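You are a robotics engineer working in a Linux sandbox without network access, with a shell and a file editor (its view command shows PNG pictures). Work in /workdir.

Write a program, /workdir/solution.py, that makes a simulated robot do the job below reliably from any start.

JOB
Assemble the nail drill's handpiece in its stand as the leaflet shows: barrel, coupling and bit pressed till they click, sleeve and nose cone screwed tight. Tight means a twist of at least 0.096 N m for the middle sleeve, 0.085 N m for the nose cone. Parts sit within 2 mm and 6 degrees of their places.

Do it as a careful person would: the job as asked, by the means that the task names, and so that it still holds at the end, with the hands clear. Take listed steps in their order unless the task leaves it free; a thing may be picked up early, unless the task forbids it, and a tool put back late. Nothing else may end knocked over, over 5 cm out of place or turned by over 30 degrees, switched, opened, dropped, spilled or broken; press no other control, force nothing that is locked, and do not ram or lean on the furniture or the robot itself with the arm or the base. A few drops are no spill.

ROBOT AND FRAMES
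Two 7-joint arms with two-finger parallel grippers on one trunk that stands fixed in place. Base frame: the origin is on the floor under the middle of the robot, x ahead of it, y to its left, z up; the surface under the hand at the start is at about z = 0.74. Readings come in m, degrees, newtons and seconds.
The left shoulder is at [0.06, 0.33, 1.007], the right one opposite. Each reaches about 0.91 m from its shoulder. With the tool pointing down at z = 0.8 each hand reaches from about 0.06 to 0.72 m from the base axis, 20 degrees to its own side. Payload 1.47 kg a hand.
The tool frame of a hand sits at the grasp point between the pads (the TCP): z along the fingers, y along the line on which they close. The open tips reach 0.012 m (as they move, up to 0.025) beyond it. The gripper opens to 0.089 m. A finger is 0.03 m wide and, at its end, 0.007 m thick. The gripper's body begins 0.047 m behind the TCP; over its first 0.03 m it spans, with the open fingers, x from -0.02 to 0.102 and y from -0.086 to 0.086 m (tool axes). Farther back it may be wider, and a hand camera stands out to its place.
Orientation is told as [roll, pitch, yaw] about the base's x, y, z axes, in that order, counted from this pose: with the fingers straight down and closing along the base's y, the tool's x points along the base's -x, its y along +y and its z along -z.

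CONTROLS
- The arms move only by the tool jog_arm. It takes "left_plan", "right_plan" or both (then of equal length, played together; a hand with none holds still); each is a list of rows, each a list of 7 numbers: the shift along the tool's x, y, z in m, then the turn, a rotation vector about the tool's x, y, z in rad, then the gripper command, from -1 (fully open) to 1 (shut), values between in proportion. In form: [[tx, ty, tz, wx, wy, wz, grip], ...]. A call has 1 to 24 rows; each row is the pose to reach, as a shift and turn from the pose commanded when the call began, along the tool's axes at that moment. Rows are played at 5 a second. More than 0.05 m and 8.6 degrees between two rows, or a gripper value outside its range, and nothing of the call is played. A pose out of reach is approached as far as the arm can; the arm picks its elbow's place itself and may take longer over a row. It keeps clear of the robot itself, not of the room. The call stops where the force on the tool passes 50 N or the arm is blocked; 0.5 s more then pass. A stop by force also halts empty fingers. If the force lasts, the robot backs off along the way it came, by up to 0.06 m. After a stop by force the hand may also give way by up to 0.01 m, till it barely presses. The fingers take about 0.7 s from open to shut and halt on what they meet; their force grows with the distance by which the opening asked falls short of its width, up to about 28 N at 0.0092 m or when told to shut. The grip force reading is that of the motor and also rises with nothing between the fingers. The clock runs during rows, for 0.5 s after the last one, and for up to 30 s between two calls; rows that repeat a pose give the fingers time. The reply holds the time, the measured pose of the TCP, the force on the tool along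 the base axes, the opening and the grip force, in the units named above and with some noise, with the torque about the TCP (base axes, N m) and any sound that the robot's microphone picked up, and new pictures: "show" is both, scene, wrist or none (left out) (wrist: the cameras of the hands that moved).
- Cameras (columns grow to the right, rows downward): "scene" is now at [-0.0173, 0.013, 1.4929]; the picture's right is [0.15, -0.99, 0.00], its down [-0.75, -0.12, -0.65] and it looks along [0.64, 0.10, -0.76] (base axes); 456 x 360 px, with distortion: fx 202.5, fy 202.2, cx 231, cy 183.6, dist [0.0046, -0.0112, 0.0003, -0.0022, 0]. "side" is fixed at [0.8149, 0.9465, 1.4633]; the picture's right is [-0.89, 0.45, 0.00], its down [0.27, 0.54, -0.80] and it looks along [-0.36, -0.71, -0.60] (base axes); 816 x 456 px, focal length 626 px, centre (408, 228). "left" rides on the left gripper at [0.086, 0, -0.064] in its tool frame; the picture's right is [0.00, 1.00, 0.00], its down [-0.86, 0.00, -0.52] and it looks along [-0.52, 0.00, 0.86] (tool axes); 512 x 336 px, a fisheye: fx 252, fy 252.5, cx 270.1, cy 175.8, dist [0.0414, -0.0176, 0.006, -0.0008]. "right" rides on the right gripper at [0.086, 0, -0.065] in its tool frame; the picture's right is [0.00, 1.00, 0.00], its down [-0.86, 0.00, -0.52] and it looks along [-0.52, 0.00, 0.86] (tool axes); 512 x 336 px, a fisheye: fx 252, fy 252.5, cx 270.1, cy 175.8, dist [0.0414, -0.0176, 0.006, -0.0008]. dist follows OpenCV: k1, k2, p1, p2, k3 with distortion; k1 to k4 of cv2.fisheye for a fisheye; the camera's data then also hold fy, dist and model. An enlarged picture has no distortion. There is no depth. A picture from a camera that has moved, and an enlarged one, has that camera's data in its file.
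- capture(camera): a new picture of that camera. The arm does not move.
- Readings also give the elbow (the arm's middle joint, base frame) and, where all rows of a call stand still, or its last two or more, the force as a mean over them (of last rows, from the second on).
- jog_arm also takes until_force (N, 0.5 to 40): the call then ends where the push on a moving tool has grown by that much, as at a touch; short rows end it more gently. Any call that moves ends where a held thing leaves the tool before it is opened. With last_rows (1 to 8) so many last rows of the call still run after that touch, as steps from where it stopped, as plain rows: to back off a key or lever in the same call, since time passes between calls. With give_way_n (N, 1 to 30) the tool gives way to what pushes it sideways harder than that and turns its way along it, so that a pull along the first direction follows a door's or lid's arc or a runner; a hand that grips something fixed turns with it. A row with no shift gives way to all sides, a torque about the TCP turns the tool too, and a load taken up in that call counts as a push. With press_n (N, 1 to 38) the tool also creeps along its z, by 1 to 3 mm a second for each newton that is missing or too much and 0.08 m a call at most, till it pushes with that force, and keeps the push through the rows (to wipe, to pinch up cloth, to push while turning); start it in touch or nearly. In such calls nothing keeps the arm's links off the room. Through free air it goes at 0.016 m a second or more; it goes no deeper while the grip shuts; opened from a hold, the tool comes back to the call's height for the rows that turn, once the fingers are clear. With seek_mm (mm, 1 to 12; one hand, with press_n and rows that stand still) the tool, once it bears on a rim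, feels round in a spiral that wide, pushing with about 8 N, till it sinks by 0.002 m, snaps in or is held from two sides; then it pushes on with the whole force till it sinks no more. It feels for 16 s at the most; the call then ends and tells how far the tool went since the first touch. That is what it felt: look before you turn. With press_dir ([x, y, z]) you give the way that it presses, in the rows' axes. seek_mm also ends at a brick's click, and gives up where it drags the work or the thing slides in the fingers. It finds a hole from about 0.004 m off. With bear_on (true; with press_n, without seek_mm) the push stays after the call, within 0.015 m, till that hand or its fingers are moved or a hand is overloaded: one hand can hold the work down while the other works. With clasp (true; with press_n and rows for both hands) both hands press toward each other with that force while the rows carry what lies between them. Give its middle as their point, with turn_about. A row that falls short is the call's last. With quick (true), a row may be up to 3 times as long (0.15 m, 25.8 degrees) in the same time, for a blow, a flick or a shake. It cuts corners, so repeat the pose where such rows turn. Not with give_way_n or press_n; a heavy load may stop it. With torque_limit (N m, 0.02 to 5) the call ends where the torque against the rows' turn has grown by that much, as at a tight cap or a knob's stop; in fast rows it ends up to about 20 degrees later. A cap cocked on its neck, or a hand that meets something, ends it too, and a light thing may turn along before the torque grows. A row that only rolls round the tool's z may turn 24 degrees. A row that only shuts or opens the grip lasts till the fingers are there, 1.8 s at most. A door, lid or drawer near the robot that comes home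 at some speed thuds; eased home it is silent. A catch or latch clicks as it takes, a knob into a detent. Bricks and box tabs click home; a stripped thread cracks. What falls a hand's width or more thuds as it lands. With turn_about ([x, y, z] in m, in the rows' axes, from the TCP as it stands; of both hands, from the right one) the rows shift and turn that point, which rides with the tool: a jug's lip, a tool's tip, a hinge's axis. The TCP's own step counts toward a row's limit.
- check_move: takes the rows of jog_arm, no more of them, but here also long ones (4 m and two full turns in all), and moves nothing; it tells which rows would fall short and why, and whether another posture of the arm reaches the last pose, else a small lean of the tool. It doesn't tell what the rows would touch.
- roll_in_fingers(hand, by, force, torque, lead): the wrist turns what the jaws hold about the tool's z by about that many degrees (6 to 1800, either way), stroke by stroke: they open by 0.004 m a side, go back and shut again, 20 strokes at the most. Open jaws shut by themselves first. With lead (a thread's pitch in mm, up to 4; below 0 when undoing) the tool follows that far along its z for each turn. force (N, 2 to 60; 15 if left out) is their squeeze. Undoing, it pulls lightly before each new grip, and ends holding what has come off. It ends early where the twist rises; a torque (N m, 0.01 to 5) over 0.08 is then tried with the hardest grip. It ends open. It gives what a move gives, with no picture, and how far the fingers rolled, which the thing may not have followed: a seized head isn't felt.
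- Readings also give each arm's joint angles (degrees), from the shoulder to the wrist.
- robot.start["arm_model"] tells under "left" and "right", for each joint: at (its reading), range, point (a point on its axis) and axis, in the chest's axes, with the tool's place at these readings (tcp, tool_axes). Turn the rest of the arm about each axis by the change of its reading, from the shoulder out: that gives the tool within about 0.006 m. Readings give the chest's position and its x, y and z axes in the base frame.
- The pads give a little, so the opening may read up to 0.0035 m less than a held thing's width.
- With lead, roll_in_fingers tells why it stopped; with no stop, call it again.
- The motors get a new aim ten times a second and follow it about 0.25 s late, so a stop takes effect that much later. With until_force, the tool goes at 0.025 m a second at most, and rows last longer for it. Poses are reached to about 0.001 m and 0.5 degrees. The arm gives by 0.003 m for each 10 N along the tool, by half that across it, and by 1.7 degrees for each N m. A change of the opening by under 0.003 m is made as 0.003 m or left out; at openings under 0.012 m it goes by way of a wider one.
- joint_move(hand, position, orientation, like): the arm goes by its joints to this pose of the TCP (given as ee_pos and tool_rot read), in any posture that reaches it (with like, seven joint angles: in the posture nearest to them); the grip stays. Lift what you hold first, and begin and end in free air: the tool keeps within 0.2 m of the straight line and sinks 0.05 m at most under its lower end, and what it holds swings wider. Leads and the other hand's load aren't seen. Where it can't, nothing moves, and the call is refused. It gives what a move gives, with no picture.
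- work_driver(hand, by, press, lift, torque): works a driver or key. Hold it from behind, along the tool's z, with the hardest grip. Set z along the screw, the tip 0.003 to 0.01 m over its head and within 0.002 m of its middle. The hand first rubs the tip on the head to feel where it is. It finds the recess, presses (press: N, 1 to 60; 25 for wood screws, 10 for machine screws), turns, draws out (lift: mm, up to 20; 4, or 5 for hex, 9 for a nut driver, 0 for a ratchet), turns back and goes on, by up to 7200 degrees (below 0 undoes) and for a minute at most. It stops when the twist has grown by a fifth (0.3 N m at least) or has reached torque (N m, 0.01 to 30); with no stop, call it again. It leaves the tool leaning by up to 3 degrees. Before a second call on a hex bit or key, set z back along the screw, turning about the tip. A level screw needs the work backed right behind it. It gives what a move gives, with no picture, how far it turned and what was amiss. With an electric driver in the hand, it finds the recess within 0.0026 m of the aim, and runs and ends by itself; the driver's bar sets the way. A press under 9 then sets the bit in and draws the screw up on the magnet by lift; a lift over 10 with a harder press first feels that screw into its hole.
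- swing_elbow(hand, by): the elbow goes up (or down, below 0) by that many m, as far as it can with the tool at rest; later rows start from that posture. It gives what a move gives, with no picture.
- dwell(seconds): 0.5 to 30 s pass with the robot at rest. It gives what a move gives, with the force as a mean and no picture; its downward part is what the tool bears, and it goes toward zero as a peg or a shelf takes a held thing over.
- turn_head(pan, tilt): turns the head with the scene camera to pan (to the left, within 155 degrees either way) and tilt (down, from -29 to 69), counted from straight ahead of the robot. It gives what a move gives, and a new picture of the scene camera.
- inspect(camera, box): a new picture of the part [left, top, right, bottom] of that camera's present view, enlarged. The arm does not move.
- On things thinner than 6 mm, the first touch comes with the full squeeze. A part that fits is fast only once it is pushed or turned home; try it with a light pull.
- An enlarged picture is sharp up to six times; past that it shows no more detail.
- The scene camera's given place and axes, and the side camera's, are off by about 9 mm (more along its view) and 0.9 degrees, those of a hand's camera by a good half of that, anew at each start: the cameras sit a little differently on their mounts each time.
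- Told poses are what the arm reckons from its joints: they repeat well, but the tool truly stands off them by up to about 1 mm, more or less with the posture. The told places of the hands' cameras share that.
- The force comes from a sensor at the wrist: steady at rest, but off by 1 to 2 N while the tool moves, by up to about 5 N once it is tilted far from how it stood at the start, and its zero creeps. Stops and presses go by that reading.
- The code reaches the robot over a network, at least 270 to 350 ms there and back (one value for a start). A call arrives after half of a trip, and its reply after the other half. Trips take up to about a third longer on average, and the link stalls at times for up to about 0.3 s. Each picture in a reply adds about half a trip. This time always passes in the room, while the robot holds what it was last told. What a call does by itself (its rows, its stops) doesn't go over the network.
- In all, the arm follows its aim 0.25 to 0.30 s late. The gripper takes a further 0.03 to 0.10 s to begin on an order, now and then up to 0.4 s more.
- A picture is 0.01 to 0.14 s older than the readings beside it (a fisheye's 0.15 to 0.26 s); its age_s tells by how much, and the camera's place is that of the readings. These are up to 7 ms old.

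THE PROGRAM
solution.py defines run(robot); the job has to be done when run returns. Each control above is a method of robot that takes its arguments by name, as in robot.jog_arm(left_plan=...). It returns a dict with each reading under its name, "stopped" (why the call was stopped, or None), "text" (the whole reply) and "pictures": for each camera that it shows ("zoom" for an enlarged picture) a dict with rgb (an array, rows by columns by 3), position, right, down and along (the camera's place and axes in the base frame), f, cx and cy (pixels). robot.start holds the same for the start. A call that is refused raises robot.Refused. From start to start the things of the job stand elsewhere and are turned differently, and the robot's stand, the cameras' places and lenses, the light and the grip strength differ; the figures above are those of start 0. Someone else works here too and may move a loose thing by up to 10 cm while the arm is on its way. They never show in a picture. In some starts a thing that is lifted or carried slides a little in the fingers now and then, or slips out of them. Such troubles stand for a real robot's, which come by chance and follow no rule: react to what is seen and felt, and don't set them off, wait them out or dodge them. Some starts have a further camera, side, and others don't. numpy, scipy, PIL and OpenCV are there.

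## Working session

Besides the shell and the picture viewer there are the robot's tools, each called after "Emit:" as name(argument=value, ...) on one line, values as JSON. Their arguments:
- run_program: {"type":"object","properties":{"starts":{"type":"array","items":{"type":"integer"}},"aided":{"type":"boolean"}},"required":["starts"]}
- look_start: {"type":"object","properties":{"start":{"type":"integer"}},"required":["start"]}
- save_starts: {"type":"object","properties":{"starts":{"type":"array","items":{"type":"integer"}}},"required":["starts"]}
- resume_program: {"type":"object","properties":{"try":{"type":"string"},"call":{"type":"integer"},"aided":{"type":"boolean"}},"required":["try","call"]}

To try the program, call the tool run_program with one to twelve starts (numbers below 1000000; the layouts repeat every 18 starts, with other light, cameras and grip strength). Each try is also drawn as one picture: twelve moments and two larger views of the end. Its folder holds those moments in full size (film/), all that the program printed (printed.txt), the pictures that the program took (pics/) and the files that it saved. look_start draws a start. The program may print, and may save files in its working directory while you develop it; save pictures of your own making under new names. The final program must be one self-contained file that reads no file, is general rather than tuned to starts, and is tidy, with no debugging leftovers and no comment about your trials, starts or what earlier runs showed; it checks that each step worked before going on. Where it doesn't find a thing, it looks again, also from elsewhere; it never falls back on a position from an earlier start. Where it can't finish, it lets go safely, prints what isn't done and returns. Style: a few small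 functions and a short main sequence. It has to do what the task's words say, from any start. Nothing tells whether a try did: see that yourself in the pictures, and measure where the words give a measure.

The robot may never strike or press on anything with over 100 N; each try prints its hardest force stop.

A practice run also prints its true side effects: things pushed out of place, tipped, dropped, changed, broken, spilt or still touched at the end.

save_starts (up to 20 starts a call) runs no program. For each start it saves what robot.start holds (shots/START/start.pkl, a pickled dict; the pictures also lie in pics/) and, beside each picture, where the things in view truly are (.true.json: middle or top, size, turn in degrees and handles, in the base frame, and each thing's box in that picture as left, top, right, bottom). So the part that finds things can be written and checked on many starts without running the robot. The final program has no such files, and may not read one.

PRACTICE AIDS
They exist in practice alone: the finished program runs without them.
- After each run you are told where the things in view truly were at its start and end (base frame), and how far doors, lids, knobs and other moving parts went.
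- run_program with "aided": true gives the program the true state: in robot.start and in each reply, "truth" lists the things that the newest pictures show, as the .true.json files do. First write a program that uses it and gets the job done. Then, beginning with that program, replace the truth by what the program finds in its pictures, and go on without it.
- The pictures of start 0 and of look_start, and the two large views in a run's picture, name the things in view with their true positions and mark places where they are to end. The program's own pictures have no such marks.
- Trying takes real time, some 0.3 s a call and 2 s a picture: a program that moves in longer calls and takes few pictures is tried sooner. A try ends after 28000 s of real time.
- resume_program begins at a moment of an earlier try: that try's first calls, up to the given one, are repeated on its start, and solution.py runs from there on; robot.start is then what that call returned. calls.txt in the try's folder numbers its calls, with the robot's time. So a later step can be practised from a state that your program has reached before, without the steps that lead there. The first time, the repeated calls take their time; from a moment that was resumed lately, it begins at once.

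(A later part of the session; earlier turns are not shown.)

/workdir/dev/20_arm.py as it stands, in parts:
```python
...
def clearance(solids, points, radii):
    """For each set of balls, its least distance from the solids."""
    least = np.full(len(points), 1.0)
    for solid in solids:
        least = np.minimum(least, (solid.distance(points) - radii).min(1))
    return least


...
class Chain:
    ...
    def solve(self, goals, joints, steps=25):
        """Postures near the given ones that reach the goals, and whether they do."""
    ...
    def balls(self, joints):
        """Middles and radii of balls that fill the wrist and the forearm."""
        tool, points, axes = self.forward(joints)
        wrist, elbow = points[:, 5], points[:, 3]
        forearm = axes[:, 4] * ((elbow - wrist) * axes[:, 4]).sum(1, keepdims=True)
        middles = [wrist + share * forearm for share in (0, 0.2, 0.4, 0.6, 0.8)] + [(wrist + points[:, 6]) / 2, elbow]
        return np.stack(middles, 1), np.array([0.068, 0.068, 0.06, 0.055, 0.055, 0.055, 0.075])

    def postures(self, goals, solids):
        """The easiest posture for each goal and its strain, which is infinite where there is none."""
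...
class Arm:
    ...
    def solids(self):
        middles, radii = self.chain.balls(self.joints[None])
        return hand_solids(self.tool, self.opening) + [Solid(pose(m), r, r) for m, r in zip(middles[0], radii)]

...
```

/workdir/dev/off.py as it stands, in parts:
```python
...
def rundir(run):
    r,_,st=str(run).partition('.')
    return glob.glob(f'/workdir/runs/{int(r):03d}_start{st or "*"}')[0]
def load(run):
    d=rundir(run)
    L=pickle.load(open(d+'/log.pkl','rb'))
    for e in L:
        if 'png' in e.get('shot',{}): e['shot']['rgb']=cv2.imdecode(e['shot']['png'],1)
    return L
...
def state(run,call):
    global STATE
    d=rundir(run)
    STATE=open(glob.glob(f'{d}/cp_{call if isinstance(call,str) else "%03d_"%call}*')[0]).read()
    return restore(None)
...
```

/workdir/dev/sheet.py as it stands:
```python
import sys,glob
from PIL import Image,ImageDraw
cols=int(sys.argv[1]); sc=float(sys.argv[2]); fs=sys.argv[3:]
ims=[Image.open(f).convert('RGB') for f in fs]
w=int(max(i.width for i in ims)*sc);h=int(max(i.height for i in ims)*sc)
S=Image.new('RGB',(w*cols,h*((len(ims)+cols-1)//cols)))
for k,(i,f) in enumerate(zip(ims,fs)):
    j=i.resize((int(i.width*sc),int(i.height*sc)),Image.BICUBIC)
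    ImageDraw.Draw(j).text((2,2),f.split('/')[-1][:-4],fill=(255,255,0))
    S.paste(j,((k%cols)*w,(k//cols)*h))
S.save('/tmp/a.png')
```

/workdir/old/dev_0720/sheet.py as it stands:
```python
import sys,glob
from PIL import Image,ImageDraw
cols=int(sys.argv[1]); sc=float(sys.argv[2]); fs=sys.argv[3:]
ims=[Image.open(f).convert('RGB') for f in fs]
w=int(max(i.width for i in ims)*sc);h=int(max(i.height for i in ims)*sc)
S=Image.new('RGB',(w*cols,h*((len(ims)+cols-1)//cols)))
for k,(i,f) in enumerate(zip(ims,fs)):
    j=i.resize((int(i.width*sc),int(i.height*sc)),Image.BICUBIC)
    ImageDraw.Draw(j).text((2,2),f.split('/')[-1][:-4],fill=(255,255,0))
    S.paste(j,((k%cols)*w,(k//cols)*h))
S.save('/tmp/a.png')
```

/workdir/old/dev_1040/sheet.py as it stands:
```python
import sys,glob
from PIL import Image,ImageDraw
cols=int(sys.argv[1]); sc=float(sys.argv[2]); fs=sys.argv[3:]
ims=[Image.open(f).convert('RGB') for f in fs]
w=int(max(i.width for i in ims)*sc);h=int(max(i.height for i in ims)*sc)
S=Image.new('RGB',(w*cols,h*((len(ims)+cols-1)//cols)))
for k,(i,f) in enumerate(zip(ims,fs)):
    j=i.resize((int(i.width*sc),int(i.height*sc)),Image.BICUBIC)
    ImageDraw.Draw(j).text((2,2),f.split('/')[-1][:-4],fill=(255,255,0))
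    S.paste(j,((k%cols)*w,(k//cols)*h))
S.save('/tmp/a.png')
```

```bash
cd /workdir && for s in 2 4 5; do echo "=== $s"; grep "found coupling" runs/018_start$s/out.txt | head -3; sed -n '/done motor/,$p' runs/018_start$s/out.txt | grep -v "calib\|survey\|register\|    press\|truth stand" | cut -c1-150 | head -42; done
```

```text
=== 2
 446     #156 found coupling 0.14 alt 0.12 flip 0.09 err 190.8 tilt 30/0 [0.516, 0.001, 0.76] [0.5, 0.07, 0.86]
1096     #374 found coupling 0.21 alt 0.35 flip 0.20 err 1.1 tilt 0/0 [0.706, 0.022, 0.749] [-0.01, 0.0, 1.0]
1930     #655 found coupling 0.13 alt 0.10 flip 0.15 err 197.5 tilt 91/0 [0.508, 0.004, 0.753] [-0.01, 1.0, -0.02]
 966 == checkpoint 328 done motor t 812.0
1006   examine left [0.7046, 0.0278, 0.7582] spindle 0.3207
1018     #347 found spindle 0.25 alt 0.19 flip 0.17 err 168.1 tilt 89/0 [0.691, -0.006, 0.753] [-0.01, 1.0, 0.01]
1053   examine left [0.5065, 0.018, 0.7582] nose cone 0.1865
1064     #362 found bit 0.11 alt 0.09 flip 0.08 err 216.8 tilt 100/3 [0.512, 0.012, 0.773] [-0.11, -0.98, -0.18]
1083   examine left [0.7046, 0.025, 0.7582] spindle 0.3272
1096     #374 found coupling 0.21 alt 0.35 flip 0.20 err 1.1 tilt 0/0 [0.706, 0.022, 0.749] [-0.01, 0.0, 1.0]
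1115   examine left [0.6424, 0.1642, 0.7642] nose cone 0.1073
1136   examine right [0.6235, -0.4748, 0.7582] nose cone 0.1296
1154   examine right [0.6067, -0.3466, 0.7582] bit 0.0928
1174   examine left [0.5075, 0.0116, 0.7582] bit 0.1854
1182     #399 found bit 0.12 alt 0.11 flip 0.10 err 217.6 tilt 104/3 [0.512, 0.013, 0.773] [-0.15, -0.96, -0.24]
1209   examine right [0.736, -0.6051, 0.7582] spindle 0.3239
1218     #412 found spindle 0.12 alt 0.15 flip 0.11 err 456.2 tilt 87/0 [0.737, -0.611, 0.756] [-1.0, -0.02, 0.05]
1232   examine right [0.6122, -0.1721, 0.7582] bearing 0.2608
1241     #419 found bearing 0.19 alt 0.06 flip 0.10 err 80.1 tilt 89/0 [0.614, -0.174, 0.746] [-1.0, 0.01, 0.01]
1254   examine right [0.5082, -0.0666, 0.7582] spindle 0.1766
1263     #427 found spindle 0.13 alt 0.09 flip 0.12 err 161.5 tilt 90/0 [0.496, -0.099, 0.757] [-0.0, -1.0, -0.01]
1271   examine right [0.531, -0.1126, 0.7582] bit 0.1691
1279     #433 found bit 0.11 alt 0.13 flip 0.13 err 125.0 tilt 76/3 [0.497, -0.092, 0.75] [0.14, 0.96, 0.24]
1302   examine left [0.6008, 0.6034, 0.7582] nose cone 0.2135
1310     #447 found nose cone 0.08 alt 0.08 flip 0.07 err 633.4 tilt 75/0 [0.604, 0.609, 0.762] [0.03, 0.97, 0.26]
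1337 TROUBLE the coupling could not be fetched
1337    truth coupling [0.705, 0.022, 0.749] yaw 15.0 tilt 0 [0.74, 0.758]
1365   examine left [0.7028, 0.017, 0.7582] spindle 0.3361
1375     #481 found spindle 0.22 alt 0.21 flip 0.21 err 194.4 tilt 90/0 [0.691, 0.022, 0.754] [0.0, -1.0, -0.01]
1411   examine left [0.5067, 0.0184, 0.7582] nose cone 0.1787
1423     #496 found spindle 0.10 alt 0.11 flip 0.10 err 265.7 tilt 91/0 [0.498, 0.057, 0.759] [-0.01, 1.0, -0.02]
1448   examine right [0.5074, -0.0606, 0.7582] nose cone 0.2783
1460     #507 found spindle 0.10 alt 0.10 flip 0.10 err 158.2 tilt 90/0 [0.499, -0.1, 0.761] [0.01, 1.0, -0.0]
1482   examine left [0.7054, 0.0246, 0.7582] spindle 0.3412
1503   examine left [0.6424, 0.1642, 0.7642] spindle 0.1007
1526   examine right [0.6231, -0.4754, 0.7582] spindle 0.086
1545   examine right [0.606, -0.3477, 0.7582] nose cone 0.0778
1572   examine left [0.5087, 0.0121, 0.7582] spindle 0.1809
1581     #540 found spindle 0.18 alt 0.13 flip 0.15 err 263.2 tilt 90/0 [0.492, 0.049, 0.749] [-0.0, 1.0, -0.01]
1612   examine right [0.7385, -0.6016, 0.7582] spindle 0.3328
1625     #553 found spindle 0.11 alt 0.15 flip 0.16 err 457.6 tilt 73/0 [0.755, -0.608, 0.749] [0.95, -0.13, 0.28]
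1641   examine right [0.6126, -0.1706, 0.7582] bearing 0.2832
1665   examine left [0.6968, 0.0405, 0.7582] bearing 0.4165
1679     #568 found spindle 0.22 alt 0.16 flip 0.16 err 199.5 tilt 69/0 [0.695, 0.027, 0.766] [0.13, -0.93, 0.34]
1697   examine right [0.5081, -0.0657, 0.7582] spindle 0.1818
=== 4
 228     #85 found coupling 0.46 alt 0.12 flip 0.45 err 0.5 tilt 89/90 [0.706, 0.19, 0.746] [0.95, 0.31, 0.0]
 645 == checkpoint 224 done motor t 517.5
 646   plan left 0 5.443
 647   plan right 0 inf
 647   grasp left 0.021 [[-0.02, -1.0, 0.0], [0.0, 0.022, 0.021]] direct
 670   last look 0.5314 [-0.0702, -0.1916, -0.721] 0.4908
 675   at grasp [-0.3833, 0.0172, -0.2792] [0.0, -1.2, 0.2] None
 677   closed 0.012 28.0 [0.2, -1.2, 0.3]
 684   lifted 0.012 [0.0, -1.2, 0.5]
 731   held [-0.0088, 1.318, -1.5431] tilt 3.7755 score [0.36, 0.39, 0.39, 0.39] off [-0.0287, 1.4793]
 736   poised [0.8676, 0.7585, 98.2331] [-0.2, 0.4, -1.8]
 739   #253 jog_arm the left forearm leant on something, up to 47 N | hardest press of base, trunk or arm so far: 40 N | stops so far: 1 | stopped in 
 739   lowered to [0.0722, -1.3145, 103.3757] [0.3, 0.3, -1.9]
 739    truth coupling [0.629, -0.006, 0.865] yaw 137.0 tilt 175 [0.856, 0.875]
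 742   #254 jog_arm the left forearm leant on something, up to 11 N | hardest press of base, trunk or arm so far: 40 N | stops so far: 1
 747   #256 jog_arm the left forearm leant on something, up to 10 N | hardest press of base, trunk or arm so far: 40 N | stops so far: 1
 752   #257 joint_move the left forearm leant on something, up to 10 N | hardest press of base, trunk or arm so far: 40 N | stops so far: 1
 753   #258 jog_arm the left forearm leant on something, up to 13 N | hardest press of base, trunk or arm so far: 40 N | stops so far: 1
 755   held [0.3675, 0.1677, 1.0581] tilt 4.2032 score [0.36, 0.37, 0.37, 0.36] off [0.821, -0.9161]
 758   #260 jog_arm the left forearm leant on something, up to 10 N | hardest press of base, trunk or arm so far: 40 N | stops so far: 1
 760   #261 jog_arm hardest press of base, trunk or arm so far: 40 N | stops so far: 1
 760   poised [-0.3931, -0.1222, 99.0024] [0.1, 0.4, -1.8]
 767   #262 jog_arm hardest press of base, trunk or arm so far: 40 N | stops so far: 1 | stopped in row 10 (left hand): the force on the tool changed 
 767   lowered to [0.5946, -0.8756, 89.5607] [-0.2, 0.4, -0.8]
 767    truth coupling [0.63, -0.006, 0.851] yaw 137.0 tilt 179 [0.842, 0.86]
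 774   #263 jog_arm the left forearm leant on something, up to 13 N | hardest press of base, trunk or arm so far: 40 N | stops so far: 1
 774   pushed to 89.4477 [0.1, 0.8, 6.3]
 779   #264 jog_arm the left forearm leant on something, up to 14 N | hardest press of base, trunk or arm so far: 40 N | stops so far: 1
 783   #265 jog_arm the left forearm leant on something, up to 5 N | hardest press of base, trunk or arm so far: 40 N | stops so far: 1
 785   measured [0.9422, 0.1404, 91.5955] tilt 1.4585 0.0576
 785    truth coupling [0.631, -0.001, 0.849] yaw 155.0 tilt 131 [0.837, 0.861]
 786   #267 jog_arm hardest press of base, trunk or arm so far: 40 N | stops so far: 1
 789   #268 joint_move hardest press of base, trunk or arm so far: 40 N | stops so far: 1
 791   #269 joint_move hardest press of base, trunk or arm so far: 40 N | stops so far: 1
 793   #270 joint_move hardest press of base, trunk or arm so far: 40 N | stops so far: 1
 795   #271 jog_arm hardest press of base, trunk or arm so far: 40 N | stops so far: 1
 796   measured [-0.3245, -0.4181, 86.044] tilt 5.0001 0.1368
 796    truth coupling [0.631, -0.001, 0.849] yaw 155.0 tilt 131 [0.837, 0.861]
 798   #273 jog_arm hardest press of base, trunk or arm so far: 40 N | stops so far: 1
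 800   #274 joint_move hardest press of base, trunk or arm so far: 40 N | stops so far: 1
 803   #275 joint_move hardest press of base, trunk or arm so far: 40 N | stops so far: 1
 805   #276 joint_move hardest press of base, trunk or arm so far: 40 N | stops so far: 1
 807   #277 jog_arm hardest press of base, trunk or arm so far: 40 N | stops so far: 1
=== 5
 183     #69 found coupling 0.68 alt 0.10 flip 0.61 err 0.8 tilt 89/90 [0.588, -0.074, 0.754] [0.1, 0.99, 0.0]
1122     #369 found coupling 0.55 alt 0.11 flip 0.41 err 1.3 tilt 90/89 [0.57, -0.121, 0.754] [0.53, -0.85, -0.0]
1142     #373 found coupling 0.62 alt 0.14 flip 0.46 err 0.9 tilt 90/89 [0.569, -0.121, 0.754] [0.53, -0.85, -0.0]
 587 == checkpoint 209 done motor t 479.6
 588   plan left 0 6.1372
 589   plan right 0 6.6284
 589   grasp left 0.021 [[-0.023, 0.985, -0.174], [0.001, -0.022, 0.02]] direct
 602   last look 0.7041 [-0.1095, -0.7106, -0.1494] 0.4491
 606   at grasp [0.1201, 0.5381, -0.8436] [0.0, 0.7, 0.4] None
 608   closed 0.012 28.0 [0.1, 0.6, 0.4]
 614   lifted 0.012 [-0.3, 0.1, 0.2]
 679   held [1.4936, -0.7508, -0.1264] tilt 3.5084 score [0.43, 0.44, 0.44, 0.44] off [1.395, -0.2408]
 690   poised [-0.5635, -0.6238, 98.3208] [0.3, 0.4, 0.6]
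 697   #236 jog_arm stopped in row 8 (left hand): the force on the tool changed by as much as was asked; the commanded pose now lies on the row's line
 697   lowered to [1.1827, -0.2665, 94.1272] [0.6, 1.0, 1.3]
 697    truth coupling [0.617, 0.033, 0.855] yaw 111.0 tilt 1 [0.846, 0.864]
 713   held [-0.7799, -0.064, -0.0327] tilt 0.1573 score [0.45, 0.45, 0.45, 0.45] off [-0.9139, -0.3362]
 722   poised [-0.1308, 0.3724, 98.038] [0.0, 0.7, 0.3]
 730   #243 jog_arm stopped in row 8 (left hand): the force on the tool changed by as much as was asked; the commanded pose now lies on the row's line
 730   lowered to [0.5442, -0.1067, 93.794] [-0.3, 0.7, 1.4]
 730    truth coupling [0.618, 0.033, 0.855] yaw 111.0 tilt 1 [0.846, 0.864]
 770   held [-0.1769, -0.3752, 0.2181] tilt 0.2672 score [0.46, 0.46, 0.46, 0.46] off [-0.9851, -0.2614]
 781   poised [-0.1962, 0.1362, 98.3502] [0.7, 0.4, 0.5]
 789   #254 jog_arm stopped in row 7 (left hand): the force on the tool changed by as much as was asked; the commanded pose now lies on the row's line
 789   lowered to [1.2236, -0.9761, 94.4737] [-0.3, 0.4, 1.5]
 789    truth coupling [0.619, 0.032, 0.855] yaw 111.0 tilt 1 [0.846, 0.864]
 828   held [0.1612, -0.0432, -0.2018] tilt 0.3288 score [0.43, 0.43, 0.43, 0.43] off [0.2142, 0.1499]
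 838   poised [-0.5727, 0.3931, 98.2194] [0.5, 0.8, 0.6]
 845   #265 jog_arm stopped in row 7 (left hand): the force on the tool changed by as much as was asked; the commanded pose now lies on the row's line
 845   lowered to [0.9438, -0.8581, 93.96] [0.5, 0.6, 1.4]
 845    truth coupling [0.618, 0.033, 0.855] yaw 111.0 tilt 1 [0.846, 0.864]
 882   held [-0.074, -0.3274, -0.179] tilt 1.0171 score [0.42, 0.42, 0.42, 0.42] off [-0.0955, -0.1629]
 891   poised [-0.3354, 0.4358, 97.8457] [0.6, 0.3, 0.6]
 899   #276 jog_arm stopped in row 8 (left hand): the force on the tool changed by as much as was asked; the commanded pose now lies on the row's line
 899   lowered to [0.2446, -0.3267, 93.2493] [0.4, 0.4, 1.6]
 899    truth coupling [0.618, 0.033, 0.855] yaw 111.0 tilt 0 [0.846, 0.864]
 911   #277 jog_arm stopped in row 11 (left hand): the force on the tool changed by as much as was asked; the commanded pose now lies on the row's lin
 911   pushed to 92.2409 [0.5, 0.7, 2.5]
 921   measured [0.3534, -1.3585, 86.5353] tilt 0.3772 0.1296
 921    truth coupling [0.569, -0.121, 0.755] yaw 34.0 tilt 89 [0.747, 0.762]
 931   measured [-1.2403, -0.4035, 97.5009] tilt 0.3846 0.2454
 931    truth coupling [0.569, -0.121, 0.755] yaw 34.0 tilt 89 [0.747, 0.762]
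 952   over left [2.7975, -0.7538, -0.9233] 0.0072 -1.0
 952 TROUBLE the coupling was not made out from above
 952    truth coupling [0.569, -0.121, 0.755] yaw 34.0 tilt 89 [0.747, 0.762]
```

```bash
cd /workdir && cat dev/off.py; ls runs/018_start5/ | tr '\n' ' '; sed -n '274,282p' runs/018_start5/calls.txt | cut -c1-300; grep -n "#27[6-9]\|#28[0-2]" runs/018_start5/out.txt | cut -c1-600
```

```text
import sys,glob,pickle,time,os
os.environ["OMP_NUM_THREADS"]=os.environ["OPENBLAS_NUM_THREADS"]="1"
NOLOG=1
def say(*a): print(*[np.round(x,4).tolist() if isinstance(x,(np.ndarray,float)) else x for x in a])
for _f in sorted(glob.glob('/workdir/dev/[1-8][0-9]_*.py')): exec(compile(open(_f).read(),_f,'exec'))
np.set_printoptions(precision=4,suppress=True,linewidth=200)
def rundir(run):
    r,_,st=str(run).partition('.')
    return glob.glob(f'/workdir/runs/{int(r):03d}_start{st or "*"}')[0]
def load(run):
    d=rundir(run)
    L=pickle.load(open(d+'/log.pkl','rb'))
    for e in L:
        if 'png' in e.get('shot',{}): e['shot']['rgb']=cv2.imdecode(e['shot']['png'],1)
    return L
def view_of(e,mount=None):
    if e['cam']=='scene': return View(e['shot'])
    T=e['tools'][e['cam']]; m=e['mount'] if mount is None else mount
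    v=View(e['shot'],T@m@inverse(T)); v.tool=T
    if e.get('white') is not None: v.white=e['white']
    return v
def draw(v,items,scale=1,crop=None,col=(0,255,0)):
    im=cv2.resize(v.rgb.astype(np.uint8),None,fx=scale,fy=scale,interpolation=cv2.INTER_CUBIC).copy()
    for pts in items:
        if len(pts)==0: continue
        for u in (v.pixels(pts)+0.5)*scale-0.5:
            if 0<=u[0]<im.shape[1]-1 and 0<=u[1]<im.shape[0]-1: im[int(round(u[1])),int(round(u[0]))]=col
    return im
def sheet(ims,cols,path='/tmp/a.png'):
    h=max(i.shape[0] for i in ims);w=max(i.shape[1] for i in ims)
    S=np.zeros((h*((len(ims)+cols-1)//cols),w*cols,3),np.uint8)
    for k,i in enumerate(ims): S[k//cols*h:k//cols*h+i.shape[0],k%cols*w:k%cols*w+i.shape[1]]=i
    cv2.imwrite(path,S[...,::-1])
def circle_map(pairs,rs,zs,half=None):
    "pairs: (view, where)"
    out=0
    for v,W in pairs:
        loc=apply(inverse(W),v.eye); f=np.arctan2(loc[1],loc[0])
        a=f+(np.linspace(-1.45,1.45,40) if half else np.linspace(0,2*np.pi,72,endpoint=False))
        Z,R,A=np.meshgrid(zs,rs,a,indexing='ij')
        P=np.stack([R*np.cos(A),R*np.sin(A),Z],-1).reshape(len(zs),-1,3); Q=np.stack([R*np.cos(A+1e-3),R*np.sin(A+1e-3),Z],-1).reshape(len(zs),-1,3)
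        u=v.pixels(apply(W,P)); d=unit(v.pixels(apply(W,Q))-u+1e-12)
        E=sample(v.edges(0),u); s=E[...,0]*(d[...,1]**2-d[...,0]**2)-2*E[...,1]*d[...,0]*d[...,1]
        out=out+s.reshape(len(zs),len(rs),-1).mean(2)
    return out/len(pairs)
def peaks(M,rs,zs,n=14,thr=0.1):
    D=cv2.dilate(M.astype(np.float32),np.ones((7,7))); i,j=np.where((M.astype(np.float32)>=D)&(M>thr)); o=np.argsort(-M[i,j])[:n]
    return sorted([(round(float(rs[j[k]])*1e3,2),round(float(zs[i[k]])*1e3,2),round(float(M[i[k],j[k]]),2)) for k in o],key=lambda t:t[1])
def score(S,W,v,count=700,blur=0):
    P,D=S.outline(W,v.eye,count=count)
    return (Match(v,P,D,W[:3,3]).sums(np.zeros((1,6)))[0],len(P)) if len(P) else (0,0)
def refine_profile(make,params,pairs,fixed=(),iters=4,steps=(0.8,0.4,0.2,0.1),shift=0.0008,tilt=0.5):
    "make(params)->section"
    params=dict(params)
    def total(p):
        S=Shape(*make(**p)); r=np.array([score(S,W,v) for v,W in pairs]); return r[:,0].sum()/r[:,1].sum()
    for it in range(iters):
        S=Shape(*make(**params)); pairs[:]=[(v,fit(S,W,[v],shift,tilt,rounds=18,tries=500)[0]) for v,W in pairs]
        best=total(params)
        for k in params:
            if k in fixed: continue
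            for st in steps[min(it,len(steps)-2):]:
                for sg in (1,-1):
                    p=dict(params); p[k]=round(p[k]+sg*st,3); s=total(p)
                    if s>best: best,params=s,p; break
    print(round(best,3),make(**params))
    return params
def state(run,call):
    global STATE
    d=rundir(run)
    STATE=open(glob.glob(f'{d}/cp_{call if isinstance(call,str) else "%03d_"%call}*')[0]).read()
    return restore(None)
_say=say
exec(compile(open('/workdir/dev/hooks.py').read(),'hooks','exec'))
say=_say

def bench_of(L):
    b=Bench(); ok=read_scene(view_of(L[0]),b); assert ok
    return b

def saved_bench(n):
    b=Bench(); b.table,b.stand,b.board,b.leaflet,c=pickle.load(open(f'/tmp/b{n}.pkl','rb')); b.clutter=[Solid(w,*h) for w,h in c]; return b
def whites(L,b):
    W={}
    for e in L:
        if e['tag']=='calib': W.setdefault(e['cam'],[]).append(unit(np.median(view_of(e).colours(apply(b.stand,rings([(0.035,0.015),(0.045,0.015)],40))),0))*3**.5)
    W={k:np.median(v,0) for k,v in W.items()}
    for e in L: e['white']=W.get(e['cam'])
    return W
calls.txt cp_119_searched.txt cp_180_done_barrel.txt cp_209_done_motor.txt d_126_pick_barrel.jpg d_146_insert_barrel.jpg d_153_measure_barrel.jpg d_166_over_barrel.jpg d_180_measure_barrel.jpg d_185_pick_motor.jpg d_202_insert_motor.jpg d_209_measure_motor.jpg d_215_pick_coupling.jpg d_233_insert_coupling.jpg d_240_insert_coupling.jpg d_251_insert_coupling.jpg d_262_insert_coupling.jpg d_273_insert_coupling.jpg d_280_measure_coupling.jpg d_286_measure_coupling.jpg d_298_over_coupling.jpg d_304_over_coupling.jpg d_329_over_coupling.jpg film film.png jogs.pkl log.pkl out.txt pics printed.txt solution.py 274 588.8 s jog_arm
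275 590.2 s jog_arm
276 592.8 s jog_arm
277 595.8 s jog_arm
278 597.3 s jog_arm
279 599.1 s jog_arm
280 599.4 s inspect
281 601.5 s jog_arm
282 603.7 s joint_move
135: 899   #276 jog_arm stopped in row 8 (left hand): the force on the tool changed by as much as was asked; the commanded pose now lies on the row's line, as far along as the tool got
138: 911   #277 jog_arm stopped in row 11 (left hand): the force on the tool changed by as much as was asked; the commanded pose now lies on the row's line, as far along as the tool got
```

View /workdir/runs/018_start4/film.png

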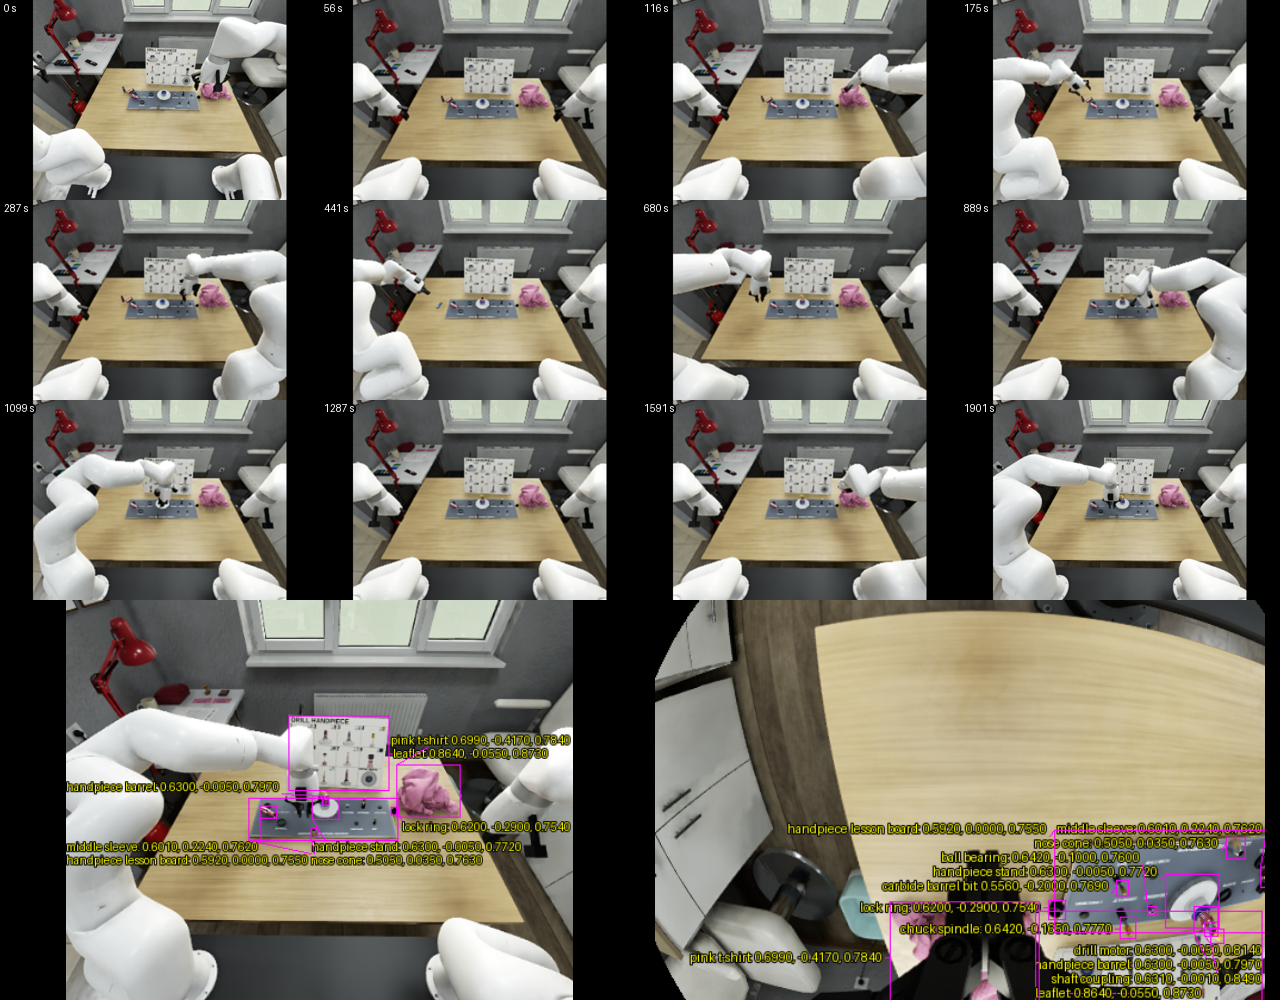

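```bash
cd /workdir && grep "#253" runs/018_start4/out.txt | cut -c1-700; cat > /tmp/q1.py <<'E'
exec(open('/workdir/dev/off.py').read())
J=pickle.load(open(rundir('18.4')+'/jogs.pkl','rb'))
for j in J:
    if 236<=j[1]<=265: print(j[0],j[1],j[2],j[5][:3,3],'z',j[5][:3,2],'x',j[5][:3,0],j[8])
rig,bench,_=state('18.4','*done_motor')
T=[j for j in J if j[1]==253][0][5]
q,s=rig.left.chain.postures(T[None],bench.solids()); print(np.degrees(q),s)
print(rig.left.chain.balls(q))
print(bench.leaflet, bench.table)
E
python3 /tmp/q1.py; sed -n '236,256p' runs/018_start4/calls.txt | tr '\n' ';'
```

```text
 739   #253 jog_arm the left forearm leant on something, up to 47 N | hardest press of base, trunk or arm so far: 40 N | stops so far: 1 | stopped in row 6 (left hand): the arm was blocked (forearm on something outside); the commanded pose is now the measured one
left 236 pick coupling [0.7171 0.1936 0.7935] z [ 0.0056  0.0055 -1.    ] x [0.9521 0.3057 0.007 ] [ 0.  -1.2 -0.2]
left 237 pick coupling [0.7173 0.1927 0.8333] z [ 0.0078  0.0043 -1.    ] x [0.9521 0.3057 0.0087] [ 0.  -1.2  0.5]
left 238 insert coupling [0.5162 0.193  1.0925] z [ 0.0056  0.0055 -1.    ] x [0.9521 0.3057 0.007 ] [ 0.  -1.3  0.5]
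left 242 insert coupling [0.6141 0.0115 0.8807] z [ 0.7083 -0.7059 -0.0038] x [ 0.0052 -0.0001  1.    ] [ 0.4  0.5 -1.7]
right 246 insert coupling [ 0.6537 -0.1256  0.9334] z [-0.3211  0.8766 -0.3584] x [ 0.122  -0.337  -0.9336] [ 0.   0.2 -0.1]
right 249 insert coupling [ 0.548  -0.1146  0.8432] z [0.5995 0.7996 0.0366] x [-0.7995  0.6003 -0.0192] [-0.2  0.3  0.1]
left 251 insert coupling [0.6129 0.0109 0.8763] z [ 0.7077 -0.7043  0.0566] x [-0.024   0.0561  0.9981] [ 0.1  0.4 -1.6]
left 252 insert coupling [0.6142 0.0121 0.8715] z [ 0.7089 -0.703   0.0565] x [-0.0239  0.0562  0.9981] [-0.2  0.4 -1.8]
left 253 insert coupling [0.6132 0.0105 0.8761] z [ 0.7044 -0.7054  0.0794] x [-0.0373  0.0749  0.9965] [ 0.3  0.3 -1.9]
left 254 insert coupling [0.6136 0.0107 0.8757] z [ 0.7045 -0.7055  0.0777] x [-0.0364  0.0734  0.9966] [ 0.2  0.4 -1.9]
right 256 insert coupling [ 0.527  -0.1146  0.9329] z [0.6011 0.7985 0.0314] x [-0.7985  0.6017 -0.0157] [-0.1  0.2 -0.1]
right 258 insert coupling [ 0.633  -0.1229  0.9202] z [-0.0177  0.8525 -0.5224] x [ 0.802  -0.2999 -0.5165] [ 0.2  0.4 -0.2]
left 260 insert coupling [0.6136 0.0109 0.875 ] z [ 0.7096 -0.7046  0.0077] x [-0.0004  0.0105  0.9999] [ 0.2  0.  -1.6]
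left 261 insert coupling [0.6136 0.0108 0.8727] z [ 0.7083 -0.7058  0.0077] x [-0.0025  0.0084  1.    ] [ 0.1  0.4 -1.8]
left 262 insert coupling [0.6144 0.0102 0.863 ] z [ 0.7082 -0.7057  0.0189] x [-0.0112  0.0156  0.9998] [-0.2  0.4 -0.8]
left 263 insert coupling [0.6144 0.011  0.8628] z [ 0.7094 -0.7045  0.0227] x [-0.0159  0.0162  0.9997] [0.1 0.8 6.3]
left 265 insert coupling [0.6037 0.0215 0.9031] z [ 0.7095 -0.7046  0.0122] x [-0.0087  0.0086  0.9999] [-0.1  0.6 -2.1]
[[  41.5997   34.5326  -19.1349  127.2261  161.5805   79.2497 -162.0879]] [3.803]
(array([[[0.4201, 0.1735, 0.9292],
        [0.394 , 0.1727, 0.9925],
        [0.368 , 0.1719, 1.0559],
        [0.3419, 0.1711, 1.1193],
        [0.3158, 0.1703, 1.1826],
        [0.4639, 0.1448, 0.8967],
        [0.2261, 0.2055, 1.2202]]]), array([0.068, 0.068, 0.06 , 0.055, 0.055, 0.055, 0.075]))
[[ 0.9979  0.065   0.      0.7707]
 [-0.065   0.9979  0.     -0.0491]
 [ 0.      0.      1.      0.7402]
 [ 0.      0.      0.      1.    ]] 0.7401937765561464
236 546.0 s jog_arm;237 548.2 s jog_arm;238 549.8 s jog_arm;239 552.9 s jog_arm;240 555.0 s joint_move;241 557.1 s joint_move;242 559.2 s joint_move;243 562.0 s jog_arm;244 564.4 s joint_move;245 566.5 s joint_move;246 566.8 s inspect;247 568.7 s jog_arm;248 570.6 s joint_move;249 572.5 s joint_move;250 574.0 s jog_arm;251 574.3 s inspect;252 576.1 s jog_arm;253 577.5 s jog_arm;254 579.5 s jog_arm;255 580.6 s jog_arm;256 580.9 s inspect;
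```

```bash
cd /workdir && rm -f /tmp/a.png; python3 dev/sheet.py 2 0.8 runs/018_start5/d_233_insert_coupling.jpg runs/018_start5/d_273_insert_coupling.jpg runs/018_start4/d_250*.jpg runs/018_start4/d_259*.jpg; ls runs/018_start4 | tr '\n' ' '
```

```text
calls.txt cp_117_searched.txt cp_173_done_barrel.txt cp_224_done_motor.txt d_123_pick_barrel.jpg d_140_insert_barrel.jpg d_147_measure_barrel.jpg d_158_over_barrel.jpg d_173_measure_barrel.jpg d_179_pick_motor.jpg d_199_pick_motor.jpg d_217_insert_motor.jpg d_224_measure_motor.jpg d_232_pick_coupling.jpg d_250_insert_coupling.jpg d_259_insert_coupling.jpg d_266_measure_coupling.jpg d_272_measure_coupling.jpg d_278_measure_coupling.jpg film film.png jogs.pkl log.pkl out.txt pics printed.txt solution.py 
```

```bash
cd /workdir && cat > /tmp/q1.py <<'E'
exec(open('/workdir/dev/off.py').read())
J=pickle.load(open(rundir('18.4')+'/jogs.pkl','rb'))
rig,bench,_=state('18.4','*done_motor')
c=rig.left.chain
for n in (242,253):
  T=[j for j in J if j[1]==n][0][5]
  goals=T[None]
  reach = goals[:, :3, 3] - 0.25 * goals[:, :3, 2] - c.points[0]
  seeds = np.radians([[0, 20, 0, 95, 0, 60, 0], [-25, 25, 25, 95, 90, 50, 0], [25, 25, -25, 95, -90, 50, 0],[25, 25, -25, 95, 90, 50, 0], [-25, 25, 25, 95, -90, 50, 0]])
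  q=seeds.copy(); q[:,0]+=np.arctan2(reach[0,1],reach[0,0])*c.axes[0,2]
  q,ok=c.solve(np.repeat(goals,5,0),q)
  st=(q - c.EASY) ** 2 @ c.STRAIN
  cl=clearance(bench.solids(),*c.balls(q))
  for a in zip(np.degrees(q).round(),ok,st.round(2),cl.round(3),c.balls(q)[0][:,0]): print(*a)
print(np.degrees(c.limits))
E
python3 /tmp/q1.py; ls runs/018_start4/film runs/018_start4/pics | head -30; grep -n "joint\|like" runs/018_start4/calls.txt | head -3
```

```text
[-37.  95.  69. 125. -29. -48. -71.] True 2.64 0.039 [0.3885 0.1348 0.857 ]
[ -5.  33.  27. 125. 151.  61. 179.] False 3.58 0.087 [0.4407 0.1867 0.9576]
[  84.   55.  -60.  131. -165.   79. -134.] False 4.83 0.08 [0.3909 0.154  0.931 ]
[  43.   31.  -21.  127.  160.   71. -162.] True 3.74 0.085 [0.423 0.169 0.954]
[   5.   28.   18.  135. -165.   69. -179.] False 4.03 0.09 [0.3928 0.1953 0.9431]
[-36. 100.  67. 121. -40. -48. -66.] True 2.67 0.019 [0.3915 0.1334 0.8269]
[ -6.  37.  28. 125. 149.  68. 178.] False 3.53 0.066 [0.4386 0.1923 0.9321]
[  89.   69.  -63.  128. -165.   83. -124.] False 4.94 0.053 [0.3918 0.1441 0.8997]
[  42.   35.  -19.  127.  162.   79. -162.] True 3.8 0.064 [0.4201 0.1735 0.9292]
[  27.   30.   -4.  136. -165.   81. -171.] False 3.97 0.075 [0.384  0.1955 0.9202]
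[[-175.  175.]
 [-116.  118.]
 [-175.  175.]
 [  -3.  181.]
 [-175.  175.]
 [ -95.  178.]
 [-175.  175.]]
runs/018_start4/film:
00_0s.png
01_56s.png
02_116s.png
03_175s.png
04_287s.png
05_441s.png
06_680s.png
07_889s.png
08_1099s.png
09_1287s.png
10_1591s.png
11_1901s.png

runs/018_start4/pics:
000_left.json
000_left.png
000_right.json
000_right.png
000_scene.json
000_scene.png
000_side.json
000_side.png
006_scene.json
006_scene.png
007_zoom.json
007_zoom.png
011_zoom.json
011_zoom.png
013_zoom.json
1:1 2.2 s joint_move
2:2 3.8 s joint_move
3:3 7.8 s joint_move
```

View /tmp/a.png

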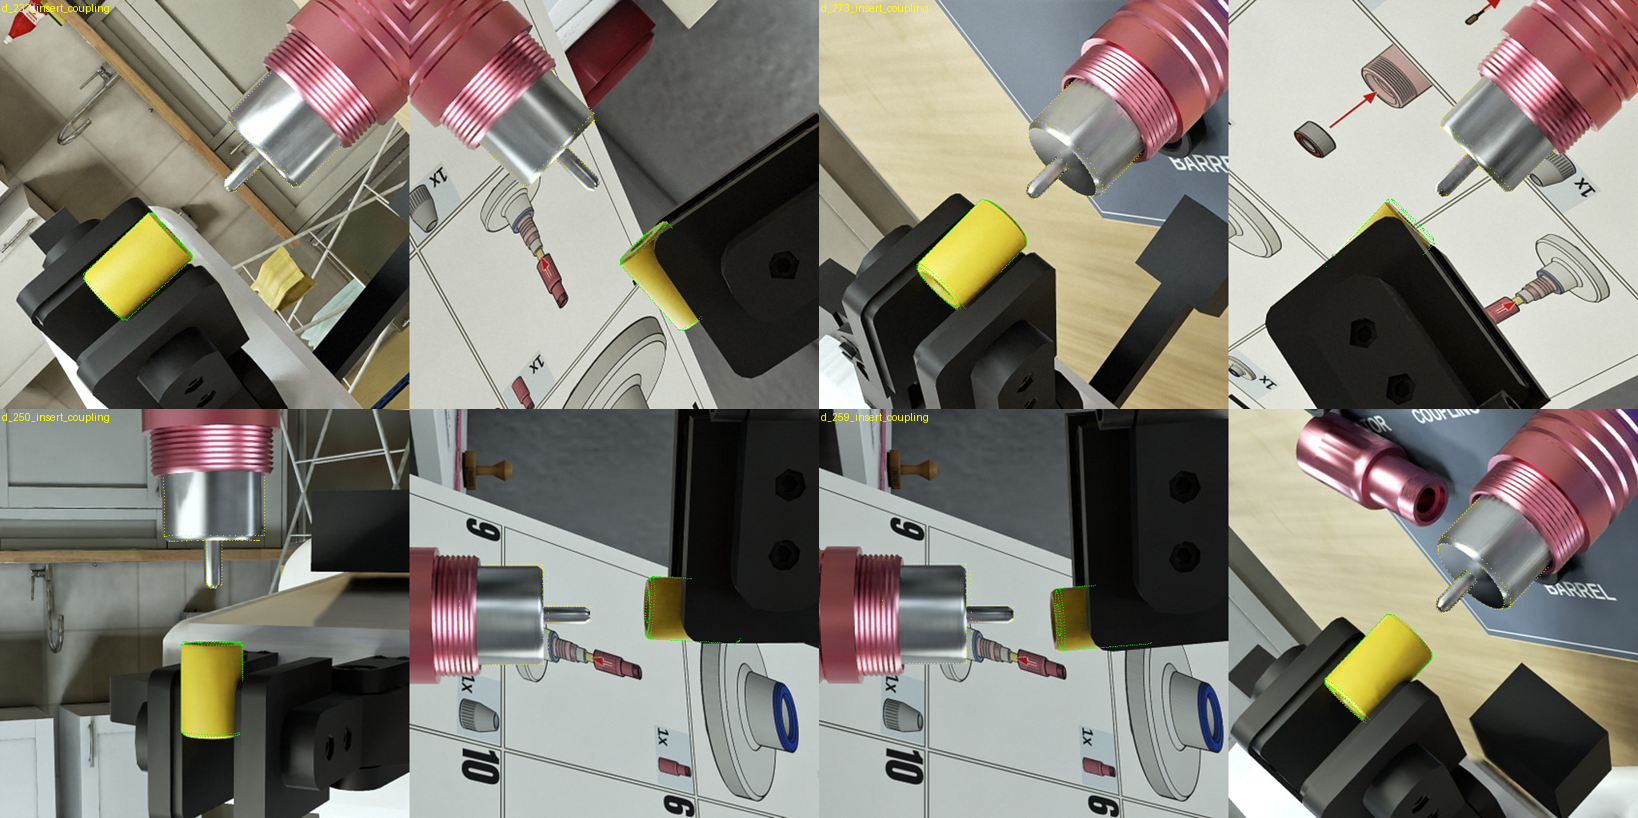

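```bash
cd /workdir && cat res.sh mk.sh; sed -n '232,237p' runs/018_start5/calls.txt; cat > /tmp/q2.py <<'E'
exec(open('/workdir/dev/off.py').read())
for r in ('18.0','18.5'):
  J=pickle.load(open(rundir(r)+'/jogs.pkl','rb'))
  for j in J:
    if j[2].startswith('insert') and j[6].get('pace',1)<0.005 and (r=='18.0' or 'coupl' in j[2]):
        print(r,j[0][0],j[1],j[2][7:12],'move',((j[4]-j[3])[:3,3]*1e3).round(1),'err',((j[5]-j[4])[:3,3]*1e3).round(1),'rot',np.degrees(Rotation.from_matrix(j[5][:3,:3]@j[4][:3,:3].T).as_rotvec()).round(1),'S' if j[7] else '',j[8])
E
python3 /tmp/q2.py
```

```text
#!/bin/bash
# res.sh run call expfile
D=$(ls -d runs/$(printf %03d $1)_*); echo "STATE = '$(cat $D/cp_$(printf %03d $2)_*)'" > /tmp/state.py
cat dev/[1-8][0-9]_*.py dev/hooks.py /tmp/state.py "${@:3}" > solution.py; basename $D
#!/bin/bash
cat "$@" > /workdir/solution.py
232 525.1 s jog_arm
233 525.4 s inspect
234 527.4 s jog_arm
235 529.0 s jog_arm
236 531.5 s jog_arm
237 532.7 s jog_arm
18.0 l 138 barre move [-0.3  1.3 -7.5] err [ 0.3 -0.2  0.1] rot [ 0.  -0.3 -0.1]  [-0.1  0.8 -0.8]
18.0 l 139 barre move [-0.3  0.2 -4.6] err [-0.6 -0.1 -0.1] rot [ 0.1 -0.3 -0. ]  [ 0.1  0.6 -0.8]
18.0 l 140 barre move [  0.6   0.1 -32.9] err [ 0.8 -0.4 19.3] rot [-0.1 -0.2 -0.1] S [ 0.3  0.7 -0.4]
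18.0 l 141 barre move [  0.    0.  -23.9] err [ 0.2 -1.3 16.2] rot [-0.   0.1  0. ] S [ 0.3 -1.1 -0.2]
18.0 l 193 motor move [-0.7  0.2 -7.6] err [ 0.2 -0.9  0. ] rot [-0.2  0.  -0. ]  [-0.4 -0.5 -0.9]
18.0 l 194 motor move [-0.2  0.9 -4.5] err [-0.6 -0.2 -0.2] rot [ 0.3 -0.1 -0. ]  [-0.3 -0.3 -0.7]
18.0 l 196 motor move [  0.6   0.2 -52.8] err [-0.1 -0.1  2.8] rot [-0.1 -0.3  0. ]  [-0.1  0.   5.2]
18.0 l 224 coupl move [-1.3  1.7 -7.7] err [-0.   0.5 -0.4] rot [ 0.2 -0.3 -0. ]  [ 0.4  1.  -0.3]
18.0 l 225 coupl move [ 0.  -0.5 -4.1] err [0.2 0.1 0.3] rot [-0.3  0.2 -0. ]  [0.1 1.1 0.1]
18.0 l 226 coupl move [ -0.2  -0.  -14.3] err [ 0.5 -0.9  8.5] rot [ 0.1 -0.1  0.4] S [0.5 0.8 0.9]
18.0 l 227 coupl move [  0.   0. -13.] err [ 0.1 -0.1 11.1] rot [-0.2 -0.5 -0.1] S [0.8 1.2 1.3]
18.0 l 278 middl move [-0.4  0.4 -7.9] err [ 0.4 -0.5  0.6] rot [0.1 0.3 0.1]  [ 0.7  0.8 -1.3]
18.0 l 279 middl move [-0.4  0.4 -5.1] err [-0.4  0.4 -0.6] rot [ 0.2 -0.2 -0.1]  [ 0.4  0.6 -1.4]
18.0 l 281 middl move [  0.4  -0.3 -42.4] err [ 0.4 -0.1  6.8] rot [-0.1  0.  -0.1] S [ 0.9  0.4 -0.8]
18.0 l 326 beari move [-0.3 -0.1 -6.5] err [ 0.7 -0.4  0.3] rot [ 0.1 -0.  -0. ]  [ 0.  -0.2 -0.6]
18.0 l 327 beari move [-0.7  0.4 -4.8] err [-0.5 -0.4  0.2] rot [0.1 0.  0. ]  [-0.1 -0.6 -0.3]
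18.0 l 328 beari move [ 0.5  0.4 -8.2] err [0.1 0.2 2.3] rot [ 0.1  0.  -0. ]  [-1.2 -0.1  3.6]
18.0 l 352 spind move [ 0.3  2.  -7.2] err [-0.1 -0.4  0.3] rot [-0.1 -0.  -0.1]  [ 0.9  0.  -1.5]
18.0 l 353 spind move [ 0.1  0.4 -4.8] err [ 0.1  0.8 -0.3] rot [-0.1 -0.   0.1]  [ 0.9 -0.3 -1.3]
18.0 l 355 spind move [ -0.1  -0.8 -42.7] err [ 0.2 -0.1  2.3] rot [ 0.3 -0.1 -0.1]  [ 0.5 -0.1  1.8]
18.0 r 382 lock  move [-0.1  0.4 -6.8] err [0.1 0.5 0.4] rot [-0.   0.1  0.1]  [-0.3 -0.3  0.4]
18.0 r 383 lock  move [-0.1 -0.5 -4.9] err [-0.   0.8  0.2] rot [-0.   0.1 -0.1]  [-0.4 -0.1  0.1]
18.0 r 385 lock  move [  0.   -0.8 -54.2] err [0.4 0.1 2.5] rot [-0.  -0.1  0. ]  [-1.1 -0.8  2.9]
18.0 l 439 nose  move [-0.6  1.2 -8.4] err [-0.1  0.3  0. ] rot [-0.3 -0.1 -0. ]  [ 0.3  1.3 -0.7]
18.0 l 440 nose  move [ 0.1 -0.3 -4.5] err [-0.4  0.1  0. ] rot [0.3 0.4 0. ]  [ 0.4  0.8 -0.6]
18.0 l 441 nose  move [  0.4  -0.1 -36. ] err [ 0.6 -0.3  6.5] rot [-0.4 -0.1 -0. ] S [ 1.1  1.1 -0.2]
18.0 l 486 bit move [ 0.5  1.7 -7.3] err [ 0.7  0.2 -1.3] rot [-0.   0.1  0. ]  [ 0.4  0.3 -0.8]
18.0 l 487 bit move [-0.7 -0.2 -3.2] err [-0.1 -0.1  0.6] rot [-0.   0.1  0. ]  [ 0.6  0.2 -0.9]
18.0 l 488 bit move [  0.1   0.1 -19.6] err [ 1.  -0.3  5.8] rot [-0.1 -0.2 -0.1] S [0.  0.6 0. ]
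18.0 l 489 bit move [  0.    0.  -10.3] err [0.8 0.3 6.3] rot [-0.2 -0.4  0. ]  [-0.3  0.4  6.2]
18.5 l 234 coupl move [-2.3  1.  -7.9] err [0.6 0.7 0.4] rot [ 0.2  0.1 -0. ]  [0.2 0.4 0.1]
18.5 l 235 coupl move [-0.6 -0.7 -4.9] err [-0.5 -0.5 -0.2] rot [-0.3  0.1 -0.1]  [0.3 0.4 0.6]
18.5 l 236 coupl move [  0.5   0.5 -13.8] err [ 1.  -0.2  9.4] rot [-0.3 -0.5  0.2] S [0.6 1.  1.3]
18.5 l 241 coupl move [ 1.   0.4 -0.6] err [ 0.1 -0.4  0.5] rot [ 0.1 -0.1 -0. ]  [0.1 0.6 0.8]
18.5 l 242 coupl move [-0.1  0.4 -5. ] err [-0.2  0.5 -0.6] rot [-0.4 -0.2 -0.1]  [0.  0.7 0.3]
18.5 l 243 coupl move [  0.2  -0.5 -13.4] err [0.4 0.  9.1] rot [-0.3 -0.4 -0. ] S [-0.3  0.7  1.4]
18.5 l 252 coupl move [ 1.1  0.3 -0.6] err [ 0.2 -0.1  0.8] rot [ 0.2 -0.1 -0.1]  [0.4 0.5 0.6]
18.5 l 253 coupl move [-0.2  0.1 -5.3] err [-0.1  0.3 -0.1] rot [-0.3  0.3 -0.1]  [0.7 0.4 0.5]
18.5 l 254 coupl move [  0.1  -0.2 -13.9] err [ 1.1 -0.9  9.8] rot [-0.3 -0.4 -0. ] S [-0.3  0.4  1.5]
18.5 l 263 coupl move [-0.3 -0.2 -0.9] err [ 0.6 -1.   0.1] rot [ 0.2 -0.3  0.1]  [0.4 0.2 0.5]
18.5 l 264 coupl move [-0.6  1.  -4.6] err [-0.5  0.3 -0.2] rot [ 0.2  0.2 -0.1]  [0.5 0.8 0.6]
18.5 l 265 coupl move [  0.5  -0.3 -13.8] err [ 0.9 -0.7  9.2] rot [-0.4 -0.4 -0.2] S [0.5 0.6 1.4]
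18.5 l 274 coupl move [ 0.3 -0.1  0.4] err [-0.2  0.1  0.1] rot [ 0.1 -0.1  0.5]  [0.6 0.8 0.3]
18.5 l 275 coupl move [ 0.  -0.3 -4.6] err [-0.3  0.4 -0.6] rot [ 0.2 -0.   0. ]  [0.6 0.3 0.6]
18.5 l 276 coupl move [  0.3  -0.4 -13.4] err [ 0.2 -0.2  8.6] rot [-0.3 -0.2  0. ] S [0.4 0.4 1.6]
18.5 l 277 coupl move [  0.    0.  -13.2] err [ 0.3 -0.2 12.1] rot [ 0.  -0.3 -0.5] S [0.5 0.7 2.5]
```

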